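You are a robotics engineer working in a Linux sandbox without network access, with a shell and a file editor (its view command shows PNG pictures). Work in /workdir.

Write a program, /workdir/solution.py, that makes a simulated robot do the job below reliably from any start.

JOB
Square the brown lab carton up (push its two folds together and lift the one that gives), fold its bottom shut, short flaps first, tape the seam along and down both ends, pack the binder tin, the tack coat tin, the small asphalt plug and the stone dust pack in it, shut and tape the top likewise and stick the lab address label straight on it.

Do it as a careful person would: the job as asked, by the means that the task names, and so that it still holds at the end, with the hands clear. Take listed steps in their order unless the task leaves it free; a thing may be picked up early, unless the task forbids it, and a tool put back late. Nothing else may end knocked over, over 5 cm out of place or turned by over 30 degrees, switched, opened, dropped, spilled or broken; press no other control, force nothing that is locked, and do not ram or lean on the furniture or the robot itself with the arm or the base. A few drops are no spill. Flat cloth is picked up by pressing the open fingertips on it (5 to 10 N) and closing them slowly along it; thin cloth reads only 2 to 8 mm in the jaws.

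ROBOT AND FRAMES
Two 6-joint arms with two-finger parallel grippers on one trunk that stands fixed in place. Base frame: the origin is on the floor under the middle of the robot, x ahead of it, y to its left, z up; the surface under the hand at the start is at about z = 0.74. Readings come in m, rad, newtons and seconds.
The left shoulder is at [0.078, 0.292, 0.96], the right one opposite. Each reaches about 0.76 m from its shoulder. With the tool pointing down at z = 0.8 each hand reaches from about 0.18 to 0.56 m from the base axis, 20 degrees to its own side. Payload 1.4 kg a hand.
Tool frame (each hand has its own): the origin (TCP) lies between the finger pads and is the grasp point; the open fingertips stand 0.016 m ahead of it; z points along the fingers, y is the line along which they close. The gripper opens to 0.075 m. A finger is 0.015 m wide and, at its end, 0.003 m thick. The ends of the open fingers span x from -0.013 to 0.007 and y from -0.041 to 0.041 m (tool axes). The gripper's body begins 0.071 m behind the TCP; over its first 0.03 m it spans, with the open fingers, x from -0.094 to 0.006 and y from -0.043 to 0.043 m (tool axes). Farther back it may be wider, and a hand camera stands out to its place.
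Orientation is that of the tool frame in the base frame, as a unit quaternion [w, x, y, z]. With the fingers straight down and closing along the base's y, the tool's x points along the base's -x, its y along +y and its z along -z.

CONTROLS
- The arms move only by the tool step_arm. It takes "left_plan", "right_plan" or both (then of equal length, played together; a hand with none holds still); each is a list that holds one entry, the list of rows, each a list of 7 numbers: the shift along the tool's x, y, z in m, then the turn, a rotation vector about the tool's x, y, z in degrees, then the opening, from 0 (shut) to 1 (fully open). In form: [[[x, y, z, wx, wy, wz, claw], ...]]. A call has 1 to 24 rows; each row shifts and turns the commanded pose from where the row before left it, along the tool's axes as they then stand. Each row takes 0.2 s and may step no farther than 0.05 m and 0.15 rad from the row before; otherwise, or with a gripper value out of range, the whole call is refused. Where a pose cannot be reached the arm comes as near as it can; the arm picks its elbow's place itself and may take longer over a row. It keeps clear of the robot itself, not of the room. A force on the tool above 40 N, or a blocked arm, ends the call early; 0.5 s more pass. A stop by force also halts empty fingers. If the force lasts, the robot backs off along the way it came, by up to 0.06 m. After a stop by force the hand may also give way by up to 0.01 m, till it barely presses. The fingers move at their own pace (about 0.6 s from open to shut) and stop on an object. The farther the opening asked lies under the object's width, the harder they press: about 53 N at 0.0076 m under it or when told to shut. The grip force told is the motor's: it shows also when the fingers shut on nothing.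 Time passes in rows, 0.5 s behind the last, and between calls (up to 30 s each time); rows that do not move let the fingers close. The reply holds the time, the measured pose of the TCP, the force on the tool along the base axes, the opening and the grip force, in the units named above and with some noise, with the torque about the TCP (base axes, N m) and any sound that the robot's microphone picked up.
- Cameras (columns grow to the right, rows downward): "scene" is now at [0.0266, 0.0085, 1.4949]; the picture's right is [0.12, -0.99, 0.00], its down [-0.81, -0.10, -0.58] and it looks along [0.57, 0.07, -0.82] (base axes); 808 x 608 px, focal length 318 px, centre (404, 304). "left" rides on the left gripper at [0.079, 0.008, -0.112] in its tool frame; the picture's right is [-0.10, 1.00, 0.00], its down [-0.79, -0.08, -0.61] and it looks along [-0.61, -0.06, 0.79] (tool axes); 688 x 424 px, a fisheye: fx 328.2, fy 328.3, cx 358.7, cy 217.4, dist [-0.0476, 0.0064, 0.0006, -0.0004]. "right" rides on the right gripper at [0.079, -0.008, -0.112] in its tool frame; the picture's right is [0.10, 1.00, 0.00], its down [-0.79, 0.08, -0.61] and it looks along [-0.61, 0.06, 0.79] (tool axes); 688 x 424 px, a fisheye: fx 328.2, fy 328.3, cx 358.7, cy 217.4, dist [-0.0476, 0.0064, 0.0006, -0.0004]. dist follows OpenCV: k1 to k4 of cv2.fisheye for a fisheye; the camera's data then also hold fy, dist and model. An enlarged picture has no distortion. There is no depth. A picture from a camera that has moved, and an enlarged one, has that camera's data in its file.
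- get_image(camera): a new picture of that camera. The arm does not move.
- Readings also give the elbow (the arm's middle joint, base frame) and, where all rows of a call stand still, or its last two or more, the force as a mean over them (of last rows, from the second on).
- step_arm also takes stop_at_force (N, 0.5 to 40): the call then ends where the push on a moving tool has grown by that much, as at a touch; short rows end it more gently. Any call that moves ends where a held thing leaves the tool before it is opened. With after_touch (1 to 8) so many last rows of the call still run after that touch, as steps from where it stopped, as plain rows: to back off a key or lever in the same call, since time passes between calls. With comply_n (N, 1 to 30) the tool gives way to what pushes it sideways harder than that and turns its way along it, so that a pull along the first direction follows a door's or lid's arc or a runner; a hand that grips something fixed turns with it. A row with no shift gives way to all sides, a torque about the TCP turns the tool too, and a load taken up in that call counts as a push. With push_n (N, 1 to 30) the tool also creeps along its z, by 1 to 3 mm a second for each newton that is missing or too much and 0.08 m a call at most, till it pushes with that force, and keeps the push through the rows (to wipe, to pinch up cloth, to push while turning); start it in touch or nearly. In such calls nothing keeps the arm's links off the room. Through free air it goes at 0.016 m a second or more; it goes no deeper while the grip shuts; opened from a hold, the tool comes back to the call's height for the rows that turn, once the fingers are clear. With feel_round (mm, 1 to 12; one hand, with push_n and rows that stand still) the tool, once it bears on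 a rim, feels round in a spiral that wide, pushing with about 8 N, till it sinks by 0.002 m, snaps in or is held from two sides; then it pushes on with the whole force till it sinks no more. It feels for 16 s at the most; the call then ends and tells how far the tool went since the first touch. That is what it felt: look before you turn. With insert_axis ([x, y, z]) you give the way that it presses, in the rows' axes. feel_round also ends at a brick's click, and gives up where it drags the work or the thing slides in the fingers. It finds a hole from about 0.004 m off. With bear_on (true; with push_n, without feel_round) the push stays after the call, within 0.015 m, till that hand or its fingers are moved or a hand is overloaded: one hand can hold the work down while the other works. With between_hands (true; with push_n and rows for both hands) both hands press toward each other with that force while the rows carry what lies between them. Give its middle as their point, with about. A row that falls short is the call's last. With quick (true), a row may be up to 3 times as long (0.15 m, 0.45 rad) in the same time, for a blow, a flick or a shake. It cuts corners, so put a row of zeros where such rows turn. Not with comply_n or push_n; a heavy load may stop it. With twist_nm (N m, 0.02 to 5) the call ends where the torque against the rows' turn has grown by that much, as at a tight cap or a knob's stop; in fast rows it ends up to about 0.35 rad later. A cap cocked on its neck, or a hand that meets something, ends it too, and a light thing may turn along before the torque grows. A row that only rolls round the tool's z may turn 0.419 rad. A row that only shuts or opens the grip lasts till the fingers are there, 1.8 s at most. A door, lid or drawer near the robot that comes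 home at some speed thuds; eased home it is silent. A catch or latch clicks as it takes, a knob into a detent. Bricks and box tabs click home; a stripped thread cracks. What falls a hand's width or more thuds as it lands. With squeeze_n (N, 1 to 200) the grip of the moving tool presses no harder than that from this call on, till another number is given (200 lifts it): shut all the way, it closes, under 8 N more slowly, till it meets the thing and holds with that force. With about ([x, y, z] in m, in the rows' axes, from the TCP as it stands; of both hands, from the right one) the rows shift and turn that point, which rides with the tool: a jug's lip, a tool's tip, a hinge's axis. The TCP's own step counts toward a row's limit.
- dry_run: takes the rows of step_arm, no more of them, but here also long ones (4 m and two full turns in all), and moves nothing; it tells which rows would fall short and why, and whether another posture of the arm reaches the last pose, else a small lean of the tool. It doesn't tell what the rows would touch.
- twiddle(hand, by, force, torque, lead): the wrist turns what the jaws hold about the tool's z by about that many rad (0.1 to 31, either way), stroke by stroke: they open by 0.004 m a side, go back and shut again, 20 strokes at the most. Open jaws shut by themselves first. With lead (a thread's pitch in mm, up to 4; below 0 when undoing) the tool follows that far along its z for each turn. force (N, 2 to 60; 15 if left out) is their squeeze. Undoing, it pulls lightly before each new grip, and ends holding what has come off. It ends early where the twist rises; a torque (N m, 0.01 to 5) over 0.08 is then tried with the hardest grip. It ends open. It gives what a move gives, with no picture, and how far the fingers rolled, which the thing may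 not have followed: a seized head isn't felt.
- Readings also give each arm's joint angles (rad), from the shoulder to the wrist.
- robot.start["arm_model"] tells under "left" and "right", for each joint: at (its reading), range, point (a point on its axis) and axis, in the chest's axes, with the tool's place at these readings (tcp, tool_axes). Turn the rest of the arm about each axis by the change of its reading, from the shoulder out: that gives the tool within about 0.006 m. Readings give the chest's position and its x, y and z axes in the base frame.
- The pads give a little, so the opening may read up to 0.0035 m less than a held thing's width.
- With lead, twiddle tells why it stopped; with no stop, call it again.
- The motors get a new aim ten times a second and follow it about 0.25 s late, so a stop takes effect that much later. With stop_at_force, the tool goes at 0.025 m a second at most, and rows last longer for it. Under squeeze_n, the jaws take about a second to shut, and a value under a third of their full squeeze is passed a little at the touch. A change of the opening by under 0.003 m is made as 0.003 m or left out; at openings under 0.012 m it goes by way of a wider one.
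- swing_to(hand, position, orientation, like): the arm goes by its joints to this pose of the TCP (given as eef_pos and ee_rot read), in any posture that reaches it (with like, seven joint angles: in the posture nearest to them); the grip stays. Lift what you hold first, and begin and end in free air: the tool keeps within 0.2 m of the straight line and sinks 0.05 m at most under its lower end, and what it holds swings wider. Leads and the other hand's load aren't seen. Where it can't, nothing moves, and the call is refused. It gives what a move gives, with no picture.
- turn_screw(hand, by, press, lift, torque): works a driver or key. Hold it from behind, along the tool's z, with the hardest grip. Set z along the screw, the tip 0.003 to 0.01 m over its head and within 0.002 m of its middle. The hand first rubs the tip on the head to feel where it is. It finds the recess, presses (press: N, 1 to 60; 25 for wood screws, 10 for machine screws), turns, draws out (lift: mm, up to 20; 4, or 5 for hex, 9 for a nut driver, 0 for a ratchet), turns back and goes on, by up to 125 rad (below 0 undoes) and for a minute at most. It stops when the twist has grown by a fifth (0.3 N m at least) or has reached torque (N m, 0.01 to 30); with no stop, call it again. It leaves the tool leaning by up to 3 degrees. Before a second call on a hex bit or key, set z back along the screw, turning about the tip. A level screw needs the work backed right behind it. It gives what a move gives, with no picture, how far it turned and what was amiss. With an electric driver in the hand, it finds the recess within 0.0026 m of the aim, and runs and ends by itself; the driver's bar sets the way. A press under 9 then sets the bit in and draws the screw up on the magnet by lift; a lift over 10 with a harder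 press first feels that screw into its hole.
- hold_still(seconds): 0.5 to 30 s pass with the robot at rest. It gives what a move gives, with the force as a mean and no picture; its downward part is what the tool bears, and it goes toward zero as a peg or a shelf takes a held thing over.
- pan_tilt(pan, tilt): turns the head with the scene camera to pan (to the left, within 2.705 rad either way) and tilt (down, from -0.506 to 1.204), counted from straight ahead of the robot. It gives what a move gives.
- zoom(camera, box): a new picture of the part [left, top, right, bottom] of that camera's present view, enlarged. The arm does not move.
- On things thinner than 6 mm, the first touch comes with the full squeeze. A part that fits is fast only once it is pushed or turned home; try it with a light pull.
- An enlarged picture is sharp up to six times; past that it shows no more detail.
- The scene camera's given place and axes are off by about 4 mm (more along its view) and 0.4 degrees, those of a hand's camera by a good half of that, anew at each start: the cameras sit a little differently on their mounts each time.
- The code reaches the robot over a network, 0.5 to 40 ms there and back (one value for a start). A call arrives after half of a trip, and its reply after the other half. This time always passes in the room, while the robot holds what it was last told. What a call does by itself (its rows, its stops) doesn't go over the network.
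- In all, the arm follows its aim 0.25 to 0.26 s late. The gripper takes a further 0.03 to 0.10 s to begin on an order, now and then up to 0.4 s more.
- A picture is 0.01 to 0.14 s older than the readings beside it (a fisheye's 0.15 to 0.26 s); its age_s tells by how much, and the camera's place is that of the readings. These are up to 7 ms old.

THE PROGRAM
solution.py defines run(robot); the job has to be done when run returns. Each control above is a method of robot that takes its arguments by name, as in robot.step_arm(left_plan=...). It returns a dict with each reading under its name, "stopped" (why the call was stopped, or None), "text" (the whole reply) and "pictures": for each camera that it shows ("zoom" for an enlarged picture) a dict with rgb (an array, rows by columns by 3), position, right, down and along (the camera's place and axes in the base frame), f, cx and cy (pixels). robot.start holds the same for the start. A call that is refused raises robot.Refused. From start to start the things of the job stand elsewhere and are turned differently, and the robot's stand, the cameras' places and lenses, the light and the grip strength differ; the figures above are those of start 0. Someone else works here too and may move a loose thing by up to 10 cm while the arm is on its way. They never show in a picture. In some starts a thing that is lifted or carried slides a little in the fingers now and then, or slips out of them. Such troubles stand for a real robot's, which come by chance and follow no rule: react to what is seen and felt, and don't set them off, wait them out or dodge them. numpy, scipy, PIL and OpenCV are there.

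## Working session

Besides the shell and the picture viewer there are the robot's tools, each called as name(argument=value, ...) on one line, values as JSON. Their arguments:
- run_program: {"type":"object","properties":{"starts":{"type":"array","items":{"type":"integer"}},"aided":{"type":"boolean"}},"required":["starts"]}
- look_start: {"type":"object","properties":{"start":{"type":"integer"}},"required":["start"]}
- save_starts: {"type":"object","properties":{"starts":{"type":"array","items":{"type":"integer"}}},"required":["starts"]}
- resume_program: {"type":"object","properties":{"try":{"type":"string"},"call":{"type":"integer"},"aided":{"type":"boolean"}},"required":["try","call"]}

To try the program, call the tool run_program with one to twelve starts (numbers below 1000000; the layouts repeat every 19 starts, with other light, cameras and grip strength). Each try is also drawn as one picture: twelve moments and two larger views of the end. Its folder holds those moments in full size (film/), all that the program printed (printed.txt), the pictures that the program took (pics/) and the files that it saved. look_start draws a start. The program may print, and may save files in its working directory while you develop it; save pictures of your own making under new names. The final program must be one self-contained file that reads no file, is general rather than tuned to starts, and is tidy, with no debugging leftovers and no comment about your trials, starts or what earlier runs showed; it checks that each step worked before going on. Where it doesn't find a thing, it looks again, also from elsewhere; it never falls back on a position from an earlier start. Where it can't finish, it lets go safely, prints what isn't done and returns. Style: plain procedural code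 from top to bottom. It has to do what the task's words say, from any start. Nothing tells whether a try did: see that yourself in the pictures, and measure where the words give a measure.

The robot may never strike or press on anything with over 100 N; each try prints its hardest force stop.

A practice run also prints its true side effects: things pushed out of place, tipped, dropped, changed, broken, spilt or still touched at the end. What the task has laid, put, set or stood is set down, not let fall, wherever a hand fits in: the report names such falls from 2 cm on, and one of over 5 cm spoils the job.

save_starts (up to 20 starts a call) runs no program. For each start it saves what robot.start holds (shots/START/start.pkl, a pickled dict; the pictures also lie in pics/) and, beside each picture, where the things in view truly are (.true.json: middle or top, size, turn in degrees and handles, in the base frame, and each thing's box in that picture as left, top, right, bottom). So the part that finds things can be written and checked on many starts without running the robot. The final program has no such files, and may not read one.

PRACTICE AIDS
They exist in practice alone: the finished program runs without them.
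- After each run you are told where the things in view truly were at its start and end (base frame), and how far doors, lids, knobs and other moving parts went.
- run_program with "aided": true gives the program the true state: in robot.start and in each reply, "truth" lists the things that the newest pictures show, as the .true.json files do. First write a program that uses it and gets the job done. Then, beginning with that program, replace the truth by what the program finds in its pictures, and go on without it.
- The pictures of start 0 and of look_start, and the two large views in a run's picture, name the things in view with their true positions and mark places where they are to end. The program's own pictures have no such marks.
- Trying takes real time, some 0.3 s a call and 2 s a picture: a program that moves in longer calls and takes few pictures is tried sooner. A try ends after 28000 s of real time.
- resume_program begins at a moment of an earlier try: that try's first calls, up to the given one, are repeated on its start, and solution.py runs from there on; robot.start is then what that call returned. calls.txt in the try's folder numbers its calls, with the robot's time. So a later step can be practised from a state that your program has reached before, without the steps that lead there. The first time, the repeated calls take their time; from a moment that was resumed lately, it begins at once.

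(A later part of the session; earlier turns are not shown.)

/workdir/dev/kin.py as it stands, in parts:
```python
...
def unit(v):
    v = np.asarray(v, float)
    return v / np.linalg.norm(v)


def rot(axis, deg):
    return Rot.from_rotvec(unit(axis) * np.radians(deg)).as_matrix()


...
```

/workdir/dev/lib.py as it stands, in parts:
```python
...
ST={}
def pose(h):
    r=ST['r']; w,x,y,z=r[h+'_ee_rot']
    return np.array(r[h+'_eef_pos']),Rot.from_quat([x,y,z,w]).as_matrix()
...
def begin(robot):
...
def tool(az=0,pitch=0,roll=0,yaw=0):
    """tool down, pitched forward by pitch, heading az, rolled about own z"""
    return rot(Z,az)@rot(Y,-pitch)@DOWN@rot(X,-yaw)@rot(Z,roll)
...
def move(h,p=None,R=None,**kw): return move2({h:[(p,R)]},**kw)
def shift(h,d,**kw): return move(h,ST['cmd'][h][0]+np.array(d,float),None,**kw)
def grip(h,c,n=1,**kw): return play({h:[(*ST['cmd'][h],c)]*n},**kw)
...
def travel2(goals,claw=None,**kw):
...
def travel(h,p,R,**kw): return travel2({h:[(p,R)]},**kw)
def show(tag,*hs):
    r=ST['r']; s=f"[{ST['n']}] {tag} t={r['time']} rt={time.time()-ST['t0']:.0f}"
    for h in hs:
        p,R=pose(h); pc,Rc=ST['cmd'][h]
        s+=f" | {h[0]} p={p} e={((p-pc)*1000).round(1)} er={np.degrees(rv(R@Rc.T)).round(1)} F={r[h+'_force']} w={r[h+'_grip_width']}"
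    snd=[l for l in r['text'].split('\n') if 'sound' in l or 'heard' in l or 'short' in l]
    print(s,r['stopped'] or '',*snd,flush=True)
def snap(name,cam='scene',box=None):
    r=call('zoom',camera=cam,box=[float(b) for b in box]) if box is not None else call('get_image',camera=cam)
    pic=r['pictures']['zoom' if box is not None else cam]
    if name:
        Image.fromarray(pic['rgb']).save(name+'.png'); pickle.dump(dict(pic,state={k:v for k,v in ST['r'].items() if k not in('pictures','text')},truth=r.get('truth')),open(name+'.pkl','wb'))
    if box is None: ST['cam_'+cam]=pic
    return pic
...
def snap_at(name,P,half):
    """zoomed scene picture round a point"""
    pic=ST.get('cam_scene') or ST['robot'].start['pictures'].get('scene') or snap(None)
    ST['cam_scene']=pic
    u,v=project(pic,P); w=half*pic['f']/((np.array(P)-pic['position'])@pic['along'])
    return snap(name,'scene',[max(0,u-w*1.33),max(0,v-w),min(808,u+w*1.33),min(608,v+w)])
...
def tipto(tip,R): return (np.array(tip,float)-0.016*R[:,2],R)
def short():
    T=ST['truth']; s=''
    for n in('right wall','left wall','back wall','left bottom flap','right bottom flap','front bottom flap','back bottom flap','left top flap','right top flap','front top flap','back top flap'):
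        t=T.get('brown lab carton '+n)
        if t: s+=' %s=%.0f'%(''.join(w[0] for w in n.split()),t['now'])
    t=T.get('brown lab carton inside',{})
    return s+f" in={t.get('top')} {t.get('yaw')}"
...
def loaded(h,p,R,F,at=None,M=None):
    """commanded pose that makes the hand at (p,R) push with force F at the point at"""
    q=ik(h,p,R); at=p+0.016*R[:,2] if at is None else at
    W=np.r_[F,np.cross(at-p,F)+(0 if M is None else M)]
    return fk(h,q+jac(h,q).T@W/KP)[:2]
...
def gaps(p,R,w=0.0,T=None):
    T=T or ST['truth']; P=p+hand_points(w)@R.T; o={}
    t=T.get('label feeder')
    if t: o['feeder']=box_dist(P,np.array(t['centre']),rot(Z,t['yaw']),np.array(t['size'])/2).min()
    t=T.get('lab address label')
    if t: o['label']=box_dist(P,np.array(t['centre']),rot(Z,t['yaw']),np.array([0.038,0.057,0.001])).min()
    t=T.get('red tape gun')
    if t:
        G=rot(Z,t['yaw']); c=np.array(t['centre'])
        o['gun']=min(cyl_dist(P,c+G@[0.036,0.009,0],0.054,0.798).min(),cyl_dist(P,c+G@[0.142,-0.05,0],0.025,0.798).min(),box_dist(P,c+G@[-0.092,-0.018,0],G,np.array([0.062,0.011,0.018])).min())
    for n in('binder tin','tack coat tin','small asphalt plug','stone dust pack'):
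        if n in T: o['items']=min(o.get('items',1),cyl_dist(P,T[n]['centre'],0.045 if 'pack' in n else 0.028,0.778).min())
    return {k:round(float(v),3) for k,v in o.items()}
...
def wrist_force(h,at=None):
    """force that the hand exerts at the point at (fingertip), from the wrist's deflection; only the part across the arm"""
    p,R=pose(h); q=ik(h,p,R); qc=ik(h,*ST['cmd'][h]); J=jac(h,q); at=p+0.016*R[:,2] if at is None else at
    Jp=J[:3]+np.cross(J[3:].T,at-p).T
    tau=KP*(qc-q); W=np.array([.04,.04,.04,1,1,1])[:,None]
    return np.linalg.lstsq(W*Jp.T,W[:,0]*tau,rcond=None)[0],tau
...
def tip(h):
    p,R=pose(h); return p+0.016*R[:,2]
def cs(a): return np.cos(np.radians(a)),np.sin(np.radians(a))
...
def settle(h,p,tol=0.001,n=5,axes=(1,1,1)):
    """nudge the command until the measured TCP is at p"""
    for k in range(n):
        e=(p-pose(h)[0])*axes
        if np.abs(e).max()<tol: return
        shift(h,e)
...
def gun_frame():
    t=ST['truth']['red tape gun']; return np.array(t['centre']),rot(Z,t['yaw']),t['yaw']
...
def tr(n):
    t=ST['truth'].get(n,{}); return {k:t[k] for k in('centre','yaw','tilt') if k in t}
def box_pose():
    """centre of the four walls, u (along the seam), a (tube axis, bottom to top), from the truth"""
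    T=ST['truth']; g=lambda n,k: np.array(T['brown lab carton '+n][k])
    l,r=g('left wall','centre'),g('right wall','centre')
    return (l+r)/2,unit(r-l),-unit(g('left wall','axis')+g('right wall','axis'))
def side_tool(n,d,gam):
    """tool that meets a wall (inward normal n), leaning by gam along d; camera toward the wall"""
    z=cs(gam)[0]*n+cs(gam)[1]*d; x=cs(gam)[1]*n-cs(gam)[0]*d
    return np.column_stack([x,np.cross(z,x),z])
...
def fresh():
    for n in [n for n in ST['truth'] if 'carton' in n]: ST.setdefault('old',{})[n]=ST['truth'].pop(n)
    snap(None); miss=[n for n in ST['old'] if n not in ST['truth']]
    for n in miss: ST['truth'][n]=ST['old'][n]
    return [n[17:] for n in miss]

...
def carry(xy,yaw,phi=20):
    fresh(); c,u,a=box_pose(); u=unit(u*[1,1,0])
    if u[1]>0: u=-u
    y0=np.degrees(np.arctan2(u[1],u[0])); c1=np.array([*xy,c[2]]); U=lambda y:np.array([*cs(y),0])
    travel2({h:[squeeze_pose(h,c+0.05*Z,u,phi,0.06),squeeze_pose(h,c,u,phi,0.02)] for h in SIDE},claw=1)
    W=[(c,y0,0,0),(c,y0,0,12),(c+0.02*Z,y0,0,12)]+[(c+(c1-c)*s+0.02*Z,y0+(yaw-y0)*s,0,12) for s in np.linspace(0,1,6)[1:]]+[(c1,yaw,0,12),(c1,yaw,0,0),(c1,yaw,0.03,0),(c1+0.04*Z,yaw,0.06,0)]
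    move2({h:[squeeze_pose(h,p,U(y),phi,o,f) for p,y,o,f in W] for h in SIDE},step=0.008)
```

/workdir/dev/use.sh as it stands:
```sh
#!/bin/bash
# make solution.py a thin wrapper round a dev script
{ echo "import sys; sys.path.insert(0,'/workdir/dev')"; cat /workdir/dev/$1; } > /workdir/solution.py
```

View /tmp/s.png

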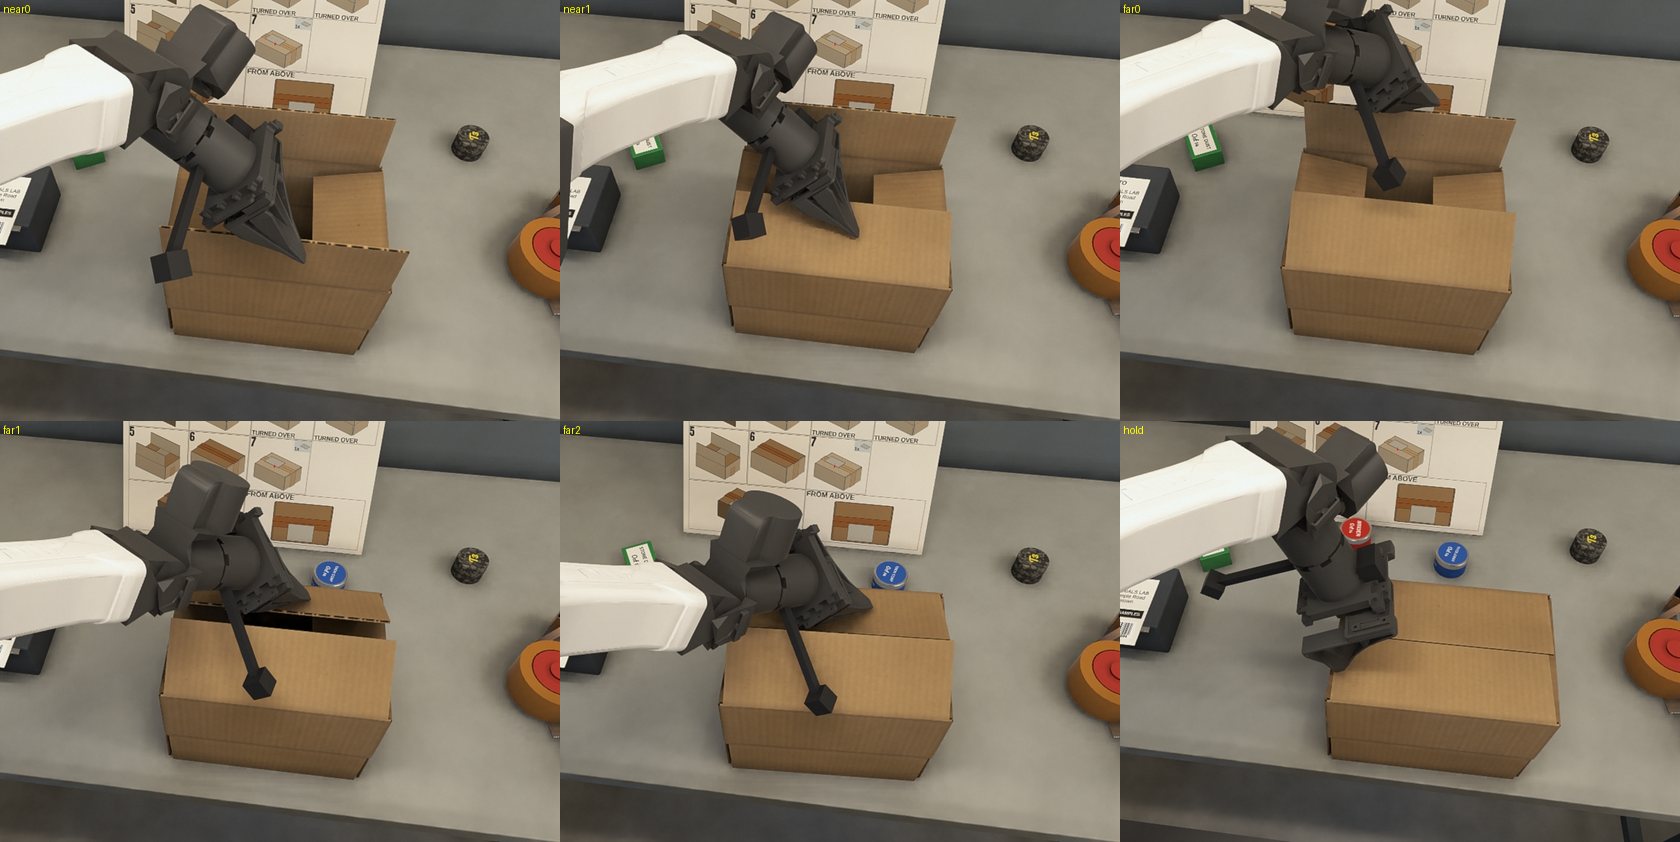

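```bash
cd /workdir; cat >> dev/lib.py <<'E'
GRIP=np.array([-0.055,-0.018,0.003]); GT=np.diag([1.,-1,-1]); ROLLER=GT@(np.array([0.142,-0.0505,0])-GRIP); GCOM=GT@(np.array([0.01,0,0])-GRIP)
def gun_pose(P,u,lam,F=(0,0,0),h='right'):
    """command that puts the roller's middle at P, handle leading by lam, pushing with F"""
    v=np.cross(Z,u); x=-cs(lam)[0]*Z+cs(lam)[1]*u; R=np.column_stack([x,np.cross(v,x),v]); p=P-R@ROLLER
    W=4.9*Z; F=np.array(F,float)
    return loaded(h,p,R,F+W,at=p,M=np.cross(R@ROLLER,F)+np.cross(R@GCOM,W))
def roller(h='right'):
    p,R=pose(h); return p+R@ROLLER
def flat_frame():
    c,u,a=box_pose(); u=unit(u*[1,1,0]); u=u if u[1]<0 else -u
    return c,u,np.cross(Z,u),np.degrees(np.arctan2(u[1],u[0]))
E
cat > dev/e26.py <<'E'
from lib import *
def run(robot):
    begin(robot); T=ST['truth']; h='left'
    def rep(tag):
        snap(None); g=lambda n: T['brown lab carton '+n]['now']; c,u,v,yaw=flat_frame()
        print(tag,ST['r']['time'],'long',g('front bottom flap'),g('back bottom flap'),g('right wall'),c,round(yaw,1),wrist_force(h)[0].round(1),tip(h),ST['r']['stopped'] or '')
    c,u,v,yaw=flat_frame(); R=side_tool(u,-Z,60)@rot(Z,180); P=c+0.055*Z-0.12*u
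    move(h,*tipto(P+0.015*Z,R),step=0.01); move(h,*tipto(P+0.065*Z,R),step=0.01); rep('up'); travel(h,[0.3,0.3,1.0],tool(0))
    carry([0.42,-0.02],-90,phi=30); rep('carried'); travel('right',[0.3,-0.4,1.0],tool(0))
    snap(None); g,G,gy=gun_frame(); R=tool(gy); P=g+G@[-0.07,-0.018,0]; P[2]=0.772
    travel('right',P+0.1*Z,R,claw=0.7); move('right',P+0.01*Z,step=0.015); settle('right',P); grip('right',0,n=4)
    move('right',P+0.04*Z,step=0.01); move('right',P+0.04*Z,tool(65),turn=0.08); move('right',P+0.005*Z,step=0.008); grip('right',0.7,n=3); shift('right',0.08*Z); snap('a'); print(tr('red tape gun'))
    if ST['r']['time']<1: T['red tape gun']=dict(T['red tape gun'],yaw=65,centre=P-rot(Z,65)@[-0.07,-0.018,0.003])
    g,G,gy=gun_frame(); R=tool(gy-180); P=g+G@GRIP; P[2]=0.772
    travel('right',P+0.08*Z,R); move('right',P+0.01*Z,step=0.015); settle('right',P); grip('right',0,n=4); snap(None); print(tr('red tape gun'),pose('right')[0]-P)
    shift('right',0.15*Z,step=0.015); snap('b'); show('lifted','right'); print(tr('red tape gun'))
    fresh(); c,u,v,yaw=flat_frame(); R=side_tool(u,-Z,55)@rot(Z,180); P=c+0.055*Z-0.03*u
    travel2({h:[tipto(P+0.08*Z-0.15*u,R),tipto(P+0.07*Z,R)]},claw=1); rep('over')
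    for z,f in((0.035,0),(0.03,10),(0.015,14),(0,16),(0,22)):
        move(h,*loaded(h,*tipto(P+z*Z,R),-f*Z),step=0.008)
    rep('hold'); c,u,v,yaw=flat_frame(); ST['V'].update(c=c,u=u,hold=(P,R))
    S=c+0.141*u+0.01*Z
    travel2({'right':[gun_pose(S+0.15*u+0.05*Z,u,0),gun_pose(S+0.03*u,u,-10)]}); snap('c'); show('ready','right'); print(roller()-S,tr('red tape gun'),T['red tape gun'])
    snap_at('d',S+0.05*Z,0.15); snap('e','right')
E
dev/use.sh e26.py; python3 dev/mock.py dev/e26.py 051_start9 391 2>&1 | grep -E "MOCK|Error|Trace|!!" | head -30
```

```text
   MOCK call 15 right gun -0.011 [ 0.4002 -0.4669  0.772 ]
   MOCK call 16 right gun -0.011 [ 0.4002 -0.4669  0.782 ]
   MOCK call 18 right gun -0.011 [ 0.4002 -0.4669  0.791 ]
   MOCK call 19 right gun -0.009 [ 0.4002 -0.4669  0.777 ]
   MOCK call 20 right gun 0.001 [ 0.4002 -0.4669  0.8037]
   MOCK call 24 right gun -0.009 [ 0.4065 -0.4533  0.782 ]
   MOCK call 25 right gun -0.009 [ 0.4065 -0.4533  0.772 ]
   MOCK call 26 right gun -0.011 [ 0.4065 -0.4533  0.772 ]
   MOCK call 28 right gun -0.008 [ 0.4065 -0.4533  0.787 ]
```

```bash
cd /workdir; ls dev; cat solution.py; wc -l dev/*.py
```

```text
__pycache__
base0.py
carve.py
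e1.py
e10.py
e11.py
e12.py
e13.py
e14.py
e15.py
e16.py
e17.py
e18.py
e19.py
e2.py
e20.py
e21.py
e22.py
e23.py
e24.py
e25.py
e26.py
e3.py
e4.py
e5.py
e6.py
e7.py
e8.py
e9.py
kin.py
layouts.py
lib.py
mock.py
rect.py
sheet.py
use.sh
vox0.npy
vox1.npy
import sys; sys.path.insert(0,'/workdir/dev')
from lib import *
def run(robot):
    begin(robot); T=ST['truth']; h='left'
    def rep(tag):
        snap(None); g=lambda n: T['brown lab carton '+n]['now']; c,u,v,yaw=flat_frame()
        print(tag,ST['r']['time'],'long',g('front bottom flap'),g('back bottom flap'),g('right wall'),c,round(yaw,1),wrist_force(h)[0].round(1),tip(h),ST['r']['stopped'] or '')
    c,u,v,yaw=flat_frame(); R=side_tool(u,-Z,60)@rot(Z,180); P=c+0.055*Z-0.12*u
    move(h,*tipto(P+0.015*Z,R),step=0.01); move(h,*tipto(P+0.065*Z,R),step=0.01); rep('up'); travel(h,[0.3,0.3,1.0],tool(0))
    carry([0.42,-0.02],-90,phi=30); rep('carried'); travel('right',[0.3,-0.4,1.0],tool(0))
    snap(None); g,G,gy=gun_frame(); R=tool(gy); P=g+G@[-0.07,-0.018,0]; P[2]=0.772
    travel('right',P+0.1*Z,R,claw=0.7); move('right',P+0.01*Z,step=0.015); settle('right',P); grip('right',0,n=4)
    move('right',P+0.04*Z,step=0.01); move('right',P+0.04*Z,tool(65),turn=0.08); move('right',P+0.005*Z,step=0.008); grip('right',0.7,n=3); shift('right',0.08*Z); snap('a'); print(tr('red tape gun'))
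    if ST['r']['time']<1: T['red tape gun']=dict(T['red tape gun'],yaw=65,centre=P-rot(Z,65)@[-0.07,-0.018,0.003])
    g,G,gy=gun_frame(); R=tool(gy-180); P=g+G@GRIP; P[2]=0.772
    travel('right',P+0.08*Z,R); move('right',P+0.01*Z,step=0.015); settle('right',P); grip('right',0,n=4); snap(None); print(tr('red tape gun'),pose('right')[0]-P)
    shift('right',0.15*Z,step=0.015); snap('b'); show('lifted','right'); print(tr('red tape gun'))
    fresh(); c,u,v,yaw=flat_frame(); R=side_tool(u,-Z,55)@rot(Z,180); P=c+0.055*Z-0.03*u
    travel2({h:[tipto(P+0.08*Z-0.15*u,R),tipto(P+0.07*Z,R)]},claw=1); rep('over')
    for z,f in((0.035,0),(0.03,10),(0.015,14),(0,16),(0,22)):
        move(h,*loaded(h,*tipto(P+z*Z,R),-f*Z),step=0.008)
    rep('hold'); c,u,v,yaw=flat_frame(); ST['V'].update(c=c,u=u,hold=(P,R))
    S=c+0.141*u+0.01*Z
    travel2({'right':[gun_pose(S+0.15*u+0.05*Z,u,0),gun_pose(S+0.03*u,u,-10)]}); snap('c'); show('ready','right'); print(roller()-S,tr('red tape gun'),T['red tape gun'])
    snap_at('d',S+0.05*Z,0.15); snap('e','right')
    8 dev/base0.py
   27 dev/carve.py
   29 dev/e1.py
   17 dev/e10.py
    8 dev/e11.py
   18 dev/e12.py
   34 dev/e13.py
   17 dev/e14.py
   27 dev/e15.py
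   40 dev/e16.py
   17 dev/e17.py
    7 dev/e18.py
   27 dev/e19.py
   14 dev/e2.py
   23 dev/e20.py
   22 dev/e21.py
   20 dev/e22.py
   36 dev/e23.py
   32 dev/e24.py
   31 dev/e25.py
   24 dev/e26.py
   20 dev/e3.py
   31 dev/e4.py
   15 dev/e5.py
   19 dev/e6.py
   23 dev/e7.py
   28 dev/e8.py
   29 dev/e9.py
   61 dev/kin.py
   29 dev/layouts.py
  305 dev/lib.py
   47 dev/mock.py
   19 dev/rect.py
   14 dev/sheet.py
 1118 total
```

```bash
cd /workdir; cat dev/kin.py; cat dev/lib.py
```

```text
import numpy as np
from scipy.spatial.transform import Rotation as Rot

SIDE = {"left": 1.0, "right": -1.0}
LOW = np.array([-2.583, -1.535, 0.035, -1.535, -1.535, -2.059])
HIGH = np.array([2.583, 2.059, 3.054, 1.535, 1.535, 2.059])
UPPER, FORE, FORE_BEND, WRIST, HAND, CRANK = 0.2639, 0.2522, 0.2402, 0.074, 0.1662, 0.044


def unit(v):
    v = np.asarray(v, float)
    return v / np.linalg.norm(v)


def rot(axis, deg):
    return Rot.from_rotvec(unit(axis) * np.radians(deg)).as_matrix()


def fk(hand, q):
    """q: azimuth, shoulder, elbow, wrist pitch, wrist yaw, roll. Gives TCP, axes and joint points."""
    az = q[0]
    r = np.array([np.cos(az), np.sin(az), 0.0]); n = np.array([-r[1], r[0], 0.0]); up = np.array([0, 0, 1.0])
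    d = lambda a: r * np.sin(a) + up * np.cos(a)
    s = np.array([0.06, 0.3 * SIDE[hand], 0.96]) + 0.02 * r
    e = s + UPPER * d(q[1])
    w = e + FORE * d(q[1] + q[2] - FORE_BEND)
    ph = q[1] + q[2] + q[3]
    c = w + WRIST * d(ph)
    z = d(ph) * np.cos(q[4]) + n * np.sin(q[4])
    x0 = d(ph + np.pi / 2); y0 = np.cross(z, x0)
    x = x0 * np.cos(q[5]) + y0 * np.sin(q[5])
    R = np.column_stack([x, np.cross(z, x), z])
    return c + HAND * z + CRANK * x, R, [s, e, w, c]


def ik(hand, p, R):
    z, x = R[:, 2], R[:, 0]
    c = np.asarray(p) - HAND * z - CRANK * x - np.array([0.06, 0.3 * SIDE[hand], 0.96])
    az = np.arctan2(c[1], c[0])
    r = np.array([np.cos(az), np.sin(az), 0.0]); n = np.array([-r[1], r[0], 0.0])
    yaw = np.arcsin(np.clip(z @ n, -1, 1))
    ph = np.arctan2(z @ r, z[2]) % (2 * np.pi)
    if ph > 1.75 * np.pi:
        ph -= 2 * np.pi
    x0 = r * np.cos(ph) - np.array([0, 0, 1.0]) * np.sin(ph)
    roll = np.arctan2(x @ np.cross(z, x0), x @ x0)
    u, v = c @ r - 0.02 - WRIST * np.sin(ph), c[2] - WRIST * np.cos(ph)
    cs = (u * u + v * v - UPPER ** 2 - FORE ** 2) / (2 * UPPER * FORE)
    if abs(cs) > 1:
        return None
    b = np.arccos(cs)
    sh = np.arctan2(u, v) - np.arctan2(FORE * np.sin(b), UPPER + FORE * cs)
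    el = b + FORE_BEND
    return np.array([az, sh, el, ph - sh - el, yaw, roll])


def margin(hand, p, R):
    q = ik(hand, p, R)
    if q is None:
        return -1.0
    return min(np.min(q - LOW), np.min(HIGH - q), q[2] - FORE_BEND - 0.15)
import time, pickle, os, sys
import numpy as np
from kin import *
from PIL import Image
np.set_printoptions(precision=4,suppress=True,linewidth=220)
DOWN=np.diag([-1.0,1,-1])
X,Y,Z=np.eye(3)
ST={}
def pose(h):
    r=ST['r']; w,x,y,z=r[h+'_ee_rot']
    return np.array(r[h+'_eef_pos']),Rot.from_quat([x,y,z,w]).as_matrix()
def quat(R):
    x,y,z,w=Rot.from_matrix(R).as_quat(); return [w,x,y,z]
def rv(R): return Rot.from_matrix(R).as_rotvec()
def begin(robot):
    ST.update(robot=robot,r=robot.start,cmd={},claw={},t0=time.time(),n=0,truth={})
    for h in SIDE:
        ST['cmd'][h]=pose(h); w=robot.start[h+'_grip_width']
        ST['claw'][h]=0.0 if robot.start[h+'_grasp_force']>3 else min(1.0,w/0.075)
    note(robot.start); ST['V']={}
    if robot.start['time']>0.5:
        import glob
        key=np.hstack(stamp(robot.start)); best=(1e9,None)
        for f in sorted(glob.glob('/workdir/runs/*/cmdlog.pkl'))[::-1][:60]:
            try: L=pickle.load(open(f,'rb'))
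            except Exception: continue
            for k in L:
                d=np.abs((np.hstack(k)-key)*[0.002,1,1,1,1,1,1]).max()
                if d<best[0]-1e-9: best=(d,L[k],f)
        if best[0]>0.003: print('no command log for this moment',key,best[0])
        else: ST['cmd'],ST['claw'],T,ST['V']=pickle.loads(best[1]); ST['truth']={**T,**ST['truth']}
def stamp(r): return (r['time'],tuple(r['left_eef_pos']),tuple(r['right_eef_pos']))
LOG={}
def log_state():
    LOG[stamp(ST['r'])]=pickle.dumps((ST['cmd'],ST['claw'],ST['truth'],ST['V']))
    if len(LOG)%10==0: save_log()
def save_log():
    if LOG: pickle.dump(LOG,open('cmdlog.pkl','wb'))
import atexit; atexit.register(save_log)
def note(r):
    for t in r.get('truth',[]) or []: ST['truth'][t['name']]=t
def call(name,**kw):
    r=getattr(ST['robot'],name)(**kw); ST['n']+=1; note(r)
    if 'left_eef_pos' in r: ST['r']=r
    log_state()
    return r
def tool(az=0,pitch=0,roll=0,yaw=0):
    """tool down, pitched forward by pitch, heading az, rolled about own z"""
    return rot(Z,az)@rot(Y,-pitch)@DOWN@rot(X,-yaw)@rot(Z,roll)
def play(paths,**kw):
    """paths: hand -> list of (p,R,claw) one per row"""
    n=len(next(iter(paths.values()))); r=None
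    for i in range(0,n,24):
        args={}
        for h,path in paths.items():
            p,R=ST['cmd'][h]; rows=[]
            for p1,R1,c in path[i:i+24]:
                rows.append([*map(float,R.T@(p1-p)),*map(float,np.degrees(rv(R.T@R1))),float(c)]); p,R=p1,R1
            args[h+'_plan']=[rows]; ST['cmd'][h]=(p,R); ST['claw'][h]=c
        r=call('step_arm',**args,**kw)
        if 'out of reach' in r['text']:
            raise RuntimeError([l for l in r['text'].split('\n') if 'out of reach' in l])
        if r['stopped']:
            for h in paths: ST['cmd'][h]=pose(h)
            log_state(); break
    return r
def between(a,b,s):
    return a[0]+(b[0]-a[0])*s, a[1]@Rot.from_rotvec(rv(a[1].T@b[1])*s).as_matrix()
def nrows(a,b,step,turn): return max(1,int(np.ceil(max(np.linalg.norm(b[0]-a[0])/step,np.linalg.norm(rv(a[1].T@b[1]))/turn)-1e-6)))
def move2(goals,step=0.03,turn=0.12,claw=None,**kw):
    """goals: hand -> list of (p,R) waypoints, equal length"""
    paths={h:[] for h in goals}; cur={h:ST['cmd'][h] for h in goals}
    for k in range(len(next(iter(goals.values())))):
        nxt={h:(np.array(g[k][0],float) if g[k][0] is not None else cur[h][0], g[k][1] if g[k][1] is not None else cur[h][1]) for h,g in goals.items()}
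        n=max(nrows(cur[h],nxt[h],step,turn) for h in goals)
        for h in goals:
            c=ST['claw'][h] if claw is None else (claw.get(h,ST['claw'][h]) if isinstance(claw,dict) else claw)
            paths[h]+=[(*between(cur[h],nxt[h],(i+1)/n),c) for i in range(n)]
        cur=nxt
    return play(paths,**kw)
def move(h,p=None,R=None,**kw): return move2({h:[(p,R)]},**kw)
def shift(h,d,**kw): return move(h,ST['cmd'][h][0]+np.array(d,float),None,**kw)
def grip(h,c,n=1,**kw): return play({h:[(*ST['cmd'][h],c)]*n},**kw)
def jpath(h,a,b,step=0.04,turn=0.13):
    qa,qb=ik(h,*a),ik(h,*b)
    assert qb is not None, ('unreachable',h,b[0])
    if margin(h,*b)<0: print('  !! limit',h,b[0],qb)
    n=1
    while True:
        P=[a]+[fk(h,qa+(qb-qa)*(i+1)/n)[:2] for i in range(n)]
        if all(nrows(P[i],P[i+1],step,turn)==1 for i in range(n)): return P[1:]
        n+=1
def travel2(goals,claw=None,**kw):
    paths={}
    for h,ws in goals.items():
        cur=ST['cmd'][h]; P=[]
        for p,R in ws:
            b=(np.array(p,float),R); P+=jpath(h,cur,b,**kw); cur=b
        c=ST['claw'][h] if claw is None else (claw.get(h,ST['claw'][h]) if isinstance(claw,dict) else claw)
        paths[h]=[(p,R,c) for p,R in P]
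    n=max(map(len,paths.values()))
    return play({h:P+[P[-1]]*(n-len(P)) for h,P in paths.items()})
def travel(h,p,R,**kw): return travel2({h:[(p,R)]},**kw)
def show(tag,*hs):
    r=ST['r']; s=f"[{ST['n']}] {tag} t={r['time']} rt={time.time()-ST['t0']:.0f}"
    for h in hs:
        p,R=pose(h); pc,Rc=ST['cmd'][h]
        s+=f" | {h[0]} p={p} e={((p-pc)*1000).round(1)} er={np.degrees(rv(R@Rc.T)).round(1)} F={r[h+'_force']} w={r[h+'_grip_width']}"
    snd=[l for l in r['text'].split('\n') if 'sound' in l or 'heard' in l or 'short' in l]
    print(s,r['stopped'] or '',*snd,flush=True)
def snap(name,cam='scene',box=None):
    r=call('zoom',camera=cam,box=[float(b) for b in box]) if box is not None else call('get_image',camera=cam)
    pic=r['pictures']['zoom' if box is not None else cam]
    if name:
        Image.fromarray(pic['rgb']).save(name+'.png'); pickle.dump(dict(pic,state={k:v for k,v in ST['r'].items() if k not in('pictures','text')},truth=r.get('truth')),open(name+'.pkl','wb'))
    if box is None: ST['cam_'+cam]=pic
    return pic
def project(pic,P):
    d=np.asarray(P,float)-pic['position']; x,y,z=d@pic['right'],d@pic['down'],d@pic['along']
    if pic.get('model')=='fisheye':
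        r=np.hypot(x,y)+1e-12; th=np.arctan2(r,z); k=pic['dist']
        td=th*(1+k[0]*th**2+k[1]*th**4+k[2]*th**6+k[3]*th**8)
        return np.stack([pic['cx']+pic['f']*td*x/r,pic['cy']+pic.get('fy',pic['f'])*td*y/r],-1)
    return np.stack([pic['cx']+pic['f']*x/z,pic['cy']+pic['f']*y/z],-1)
def ray(pic,uv):
    uv=np.asarray(uv,float); x=(uv[...,0]-pic['cx'])/pic['f']; y=(uv[...,1]-pic['cy'])/pic.get('fy',pic['f']); z=np.ones_like(x)
    if pic.get('model')=='fisheye':
        td=np.hypot(x,y)+1e-12; th=td.copy(); k=pic['dist']
        for _ in range(8): th=td/(1+k[0]*th**2+k[1]*th**4+k[2]*th**6+k[3]*th**8)
        x,y,z=x/td*np.sin(th),y/td*np.sin(th),np.cos(th)
    d=x[...,None]*pic['right']+y[...,None]*pic['down']+z[...,None]*pic['along']
    return d/np.linalg.norm(d,axis=-1,keepdims=True)
def on_level(pic,uv,z):
    d=ray(pic,uv); return pic['position']+d*((z-pic['position'][2])/d[...,2])[...,None]
def snap_at(name,P,half):
    """zoomed scene picture round a point"""
    pic=ST.get('cam_scene') or ST['robot'].start['pictures'].get('scene') or snap(None)
    ST['cam_scene']=pic
    u,v=project(pic,P); w=half*pic['f']/((np.array(P)-pic['position'])@pic['along'])
    return snap(name,'scene',[max(0,u-w*1.33),max(0,v-w),min(808,u+w*1.33),min(608,v+w)])
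def angles():
    return ' '.join(f"{n[17:].replace(' ','_')}={t['now']:.0f}" for n,t in sorted(ST['truth'].items()) if 'now' in t)
def tipto(tip,R): return (np.array(tip,float)-0.016*R[:,2],R)
def short():
    T=ST['truth']; s=''
    for n in('right wall','left wall','back wall','left bottom flap','right bottom flap','front bottom flap','back bottom flap','left top flap','right top flap','front top flap','back top flap'):
        t=T.get('brown lab carton '+n)
        if t: s+=' %s=%.0f'%(''.join(w[0] for w in n.split()),t['now'])
    t=T.get('brown lab carton inside',{})
    return s+f" in={t.get('top')} {t.get('yaw')}"
KP=np.array([80,80,80,10,10,10.])
def jac(h,q):
    p,R,_=fk(h,q); J=np.zeros((6,6))
    for i in range(6):
        d=q.copy(); d[i]+=1e-5; p1,R1,_=fk(h,d); J[:3,i]=(p1-p)/1e-5; J[3:,i]=rv(R1@R.T)/1e-5
    return J
def loaded(h,p,R,F,at=None,M=None):
    """commanded pose that makes the hand at (p,R) push with force F at the point at"""
    q=ik(h,p,R); at=p+0.016*R[:,2] if at is None else at
    W=np.r_[F,np.cross(at-p,F)+(0 if M is None else M)]
    return fk(h,q+jac(h,q).T@W/KP)[:2]
def joints(tag,h):
    q=ik(h,*pose(h)); qc=ik(h,*ST['cmd'][h]); r=ST['r']
    tau=jac(h,q).T@np.r_[r[h+'_force'],r[h+'_wrist_torque']]
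    print('   ',tag,h,'dq',(q-qc).round(3),'tau',tau.round(2),'k',(tau/(q-qc)).round(0))
def _quad(a,b,c,d,n=5,m=4):
    s=np.linspace(0,1,n)[:,None,None]; t=np.linspace(0,1,m)[None,:,None]
    a,b,c,d=map(np.array,(a,b,c,d))
    return ((1-s)*((1-t)*a+t*b)+s*((1-t)*c+t*d)).reshape(-1,3)
def _box(x,y,z,n=0.015):
    g=[np.linspace(a,b,max(2,int(round(abs(b-a)/n))+1)) for a,b in(x,y,z)]
    return np.stack(np.meshgrid(*g),-1).reshape(-1,3)
def hand_points(w=0.0):
    P=[]
    for s in(1,-1):
        for t0,t1 in((0,0),(0.003,0.026)):
            P.append(_quad([-0.008,s*(w/2+t0),0.016],[0.007,s*(w/2+t0),0.016],[-0.06,s*(w/2+t1),-0.042],[0.016,s*(w/2+t1),-0.042],8,5))
        P.append(_box((-0.092,0.018),(s*w/2,s*(w/2+0.028)),(-0.062,-0.046)))
    P.append(_box((-0.096,0.02),(-0.045,0.045),(-0.08,-0.056))); P.append(_box((-0.096,-0.08),(-0.058,0),(-0.06,-0.046)))
    P.append(_box((-0.08,-0.01),(-0.035,0.035),(-0.135,-0.08),0.02)); P.append(_box((-0.1,-0.08),(-0.035,0.035),(-0.105,-0.08),0.02))
    P.append(_box((0.07,0.1),(-0.02,0.02),(-0.135,-0.105))); P.append(_box((0,0.07),(-0.005,0.005),(-0.125,-0.115)))
    P.append(_box((-0.085,0.0),(-0.042,0.042),(-0.2,-0.135),0.03))
    return np.vstack(P)
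def box_dist(P,c,R,half):
    d=np.abs((P-c)@R)-half
    return np.linalg.norm(np.maximum(d,0),axis=-1)+np.minimum(d.max(-1),0)
def cyl_dist(P,c,r,top):
    d=np.stack([np.linalg.norm(P[...,:2]-np.array(c)[:2],axis=-1)-r,P[...,2]-top],-1)
    return np.linalg.norm(np.maximum(d,0),axis=-1)+np.minimum(d.max(-1),0)
def gaps(p,R,w=0.0,T=None):
    T=T or ST['truth']; P=p+hand_points(w)@R.T; o={}
    t=T.get('label feeder')
    if t: o['feeder']=box_dist(P,np.array(t['centre']),rot(Z,t['yaw']),np.array(t['size'])/2).min()
    t=T.get('lab address label')
    if t: o['label']=box_dist(P,np.array(t['centre']),rot(Z,t['yaw']),np.array([0.038,0.057,0.001])).min()
    t=T.get('red tape gun')
    if t:
        G=rot(Z,t['yaw']); c=np.array(t['centre'])
        o['gun']=min(cyl_dist(P,c+G@[0.036,0.009,0],0.054,0.798).min(),cyl_dist(P,c+G@[0.142,-0.05,0],0.025,0.798).min(),box_dist(P,c+G@[-0.092,-0.018,0],G,np.array([0.062,0.011,0.018])).min())
    for n in('binder tin','tack coat tin','small asphalt plug','stone dust pack'):
        if n in T: o['items']=min(o.get('items',1),cyl_dist(P,T[n]['centre'],0.045 if 'pack' in n else 0.028,0.778).min())
    return {k:round(float(v),3) for k,v in o.items()}
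def carton_frame():
    t=ST['truth']['brown lab carton inside']; yaw=t['yaw']; a=np.radians(yaw); u=np.array([np.cos(a),np.sin(a),0]); v=np.cross(Z,u)
    return np.array([*t['top'][:2],0.74])+0.0445*v,u,v,yaw
def wrist_force(h,at=None):
    """force that the hand exerts at the point at (fingertip), from the wrist's deflection; only the part across the arm"""
    p,R=pose(h); q=ik(h,p,R); qc=ik(h,*ST['cmd'][h]); J=jac(h,q); at=p+0.016*R[:,2] if at is None else at
    Jp=J[:3]+np.cross(J[3:].T,at-p).T
    tau=KP*(qc-q); W=np.array([.04,.04,.04,1,1,1])[:,None]
    return np.linalg.lstsq(W*Jp.T,W[:,0]*tau,rcond=None)[0],tau
def body_gap(h,p,R,w=0):
    q=ik(h,p,R)
    if q is None: return -1
    H=p+hand_points(w)@R.T; s,e,wr,c=fk(h,q)[2]; d=unit(e-s); t=np.clip((H-s)@d,0,0.264)
    return min(np.maximum(H[:,0]-0.145,H[:,2]-0.86).min()-0.015,np.linalg.norm(H-s-t[:,None]*d,axis=1).min()-0.045,
               cyl_dist(H,(0.06,0.3*SIDE[h]),0.06,0.96).min(),np.hypot(H[:,0],H[:,1]).min()-0.05,min(np.hypot(*wr[:2]),np.hypot(*c[:2]))-0.095)
def apart(a,b,wa=0,wb=0):
    from scipy.spatial import cKDTree
    return round(float(cKDTree(a[0]+hand_points(wa)@a[1].T).query(b[0]+hand_points(wb)@b[1].T)[0].min()),3)
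def tip(h):
    p,R=pose(h); return p+0.016*R[:,2]
def cs(a): return np.cos(np.radians(a)),np.sin(np.radians(a))
def arm_points(h,p,R,w=0):
    """points and radii that cover hand, wrist and forearm"""
    H=p+hand_points(w)@R.T; q=ik(h,p,R)
    if q is None: return H,np.zeros(len(H))
    s,e,wr,c=fk(h,q)[2]; L=np.vstack([np.linspace(e,wr,8),np.linspace(wr,c,3)])
    return np.vstack([H,L]),np.r_[np.zeros(len(H)),np.full(len(L),0.04)]
def arms_apart(a,b,wa=0,wb=0):
    from scipy.spatial.distance import cdist
    A,ra=arm_points('left',*a,wa); B,rb=arm_points('right',*b,wb)
    return round(float((cdist(A,B)-ra[:,None]-rb).min()),3)
def dry(paths):
    args={}
    for h,P in paths.items():
        p,R=ST['cmd'][h]; rows=[]
        for p1,R1 in P:
            rows.append([*map(float,R.T@(p1-p)),*map(float,np.degrees(rv(R.T@R1))),0.0]); p,R=p1,R1
        args[h+'_plan']=[rows]
    return call('dry_run',**args)['text']
def touch(h,d,force=10,step=0.002):
    """move by d until contact; returns measured TCP at contact or None"""
    p,R=ST['cmd'][h]; d=np.array(d,float); n=int(np.ceil(np.linalg.norm(d)/step))
    r=play({h:[(p+d*(i+1)/n,R,ST['claw'][h]) for i in range(n)]},stop_at_force=force)
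    if r['stopped']: ST['last_stop']=r['stopped']; return pose(h)[0]
def settle(h,p,tol=0.001,n=5,axes=(1,1,1)):
    """nudge the command until the measured TCP is at p"""
    for k in range(n):
        e=(p-pose(h)[0])*axes
        if np.abs(e).max()<tol: return
        shift(h,e)
def finger(P,R,side,w=0.075):
    """pose that puts the inner edge of one fingertip at P; side: +1 the +y finger"""
    return (np.array(P,float)-0.016*R[:,2]-side*w/2*R[:,1],R)
def ftip(h,side,w=None):
    p,R=pose(h); w=ST['r'][h+'_grip_width'] if w is None else w
    return p+0.016*R[:,2]+side*w/2*R[:,1]
def gun_frame():
    t=ST['truth']['red tape gun']; return np.array(t['centre']),rot(Z,t['yaw']),t['yaw']
def park(claw=None):
    travel2({'left':[([0.3,0.4,1.0],tool(0))],'right':[([0.3,-0.4,1.0],tool(0))]},claw=claw)
def tr(n):
    t=ST['truth'].get(n,{}); return {k:t[k] for k in('centre','yaw','tilt') if k in t}
def box_pose():
    """centre of the four walls, u (along the seam), a (tube axis, bottom to top), from the truth"""
    T=ST['truth']; g=lambda n,k: np.array(T['brown lab carton '+n][k])
    l,r=g('left wall','centre'),g('right wall','centre')
    return (l+r)/2,unit(r-l),-unit(g('left wall','axis')+g('right wall','axis'))
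def side_tool(n,d,gam):
    """tool that meets a wall (inward normal n), leaning by gam along d; camera toward the wall"""
    z=cs(gam)[0]*n+cs(gam)[1]*d; x=cs(gam)[1]*n-cs(gam)[0]*d
    return np.column_stack([x,np.cross(z,x),z])
def edge(P,R):
    """pose that puts the camera-side edge of the fingertips at P"""
    return (np.array(P,float)-0.016*R[:,2]-0.007*R[:,0],R)
def etip(h):
    p,R=pose(h); return p+0.016*R[:,2]+0.007*R[:,0]
def fresh():
    for n in [n for n in ST['truth'] if 'carton' in n]: ST.setdefault('old',{})[n]=ST['truth'].pop(n)
    snap(None); miss=[n for n in ST['old'] if n not in ST['truth']]
    for n in miss: ST['truth'][n]=ST['old'][n]
    return [n[17:] for n in miss]

def squeeze_pose(h,c,u,phi,out=0.0,f=0,gam=42):
    n=u*SIDE[h]; R=side_tool(n,-cs(phi)[0]*Z+cs(phi)[1]*np.cross(Z,u),gam); P=c-n*(0.129+out)
    return loaded(h,*edge(P,R),f*n,at=P) if f else edge(P,R)
def carry(xy,yaw,phi=20):
    fresh(); c,u,a=box_pose(); u=unit(u*[1,1,0])
    if u[1]>0: u=-u
    y0=np.degrees(np.arctan2(u[1],u[0])); c1=np.array([*xy,c[2]]); U=lambda y:np.array([*cs(y),0])
    travel2({h:[squeeze_pose(h,c+0.05*Z,u,phi,0.06),squeeze_pose(h,c,u,phi,0.02)] for h in SIDE},claw=1)
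    W=[(c,y0,0,0),(c,y0,0,12),(c+0.02*Z,y0,0,12)]+[(c+(c1-c)*s+0.02*Z,y0+(yaw-y0)*s,0,12) for s in np.linspace(0,1,6)[1:]]+[(c1,yaw,0,12),(c1,yaw,0,0),(c1,yaw,0.03,0),(c1+0.04*Z,yaw,0.06,0)]
    move2({h:[squeeze_pose(h,p,U(y),phi,o,f) for p,y,o,f in W] for h in SIDE},step=0.008)
GRIP=np.array([-0.055,-0.018,0.003]); GT=np.diag([1.,-1,-1]); ROLLER=GT@(np.array([0.142,-0.0505,0])-GRIP); GCOM=GT@(np.array([0.01,0,0])-GRIP)
def gun_pose(P,u,lam,F=(0,0,0),h='right'):
    """command that puts the roller's middle at P, handle leading by lam, pushing with F"""
    v=np.cross(Z,u); x=-cs(lam)[0]*Z+cs(lam)[1]*u; R=np.column_stack([x,np.cross(v,x),v]); p=P-R@ROLLER
    W=4.9*Z; F=np.array(F,float)
    return loaded(h,p,R,F+W,at=p,M=np.cross(R@ROLLER,F)+np.cross(R@GCOM,W))
def roller(h='right'):
    p,R=pose(h); return p+R@ROLLER
def flat_frame():
    c,u,a=box_pose(); u=unit(u*[1,1,0]); u=u if u[1]<0 else -u
    return c,u,np.cross(Z,u),np.degrees(np.arctan2(u[1],u[0]))
```

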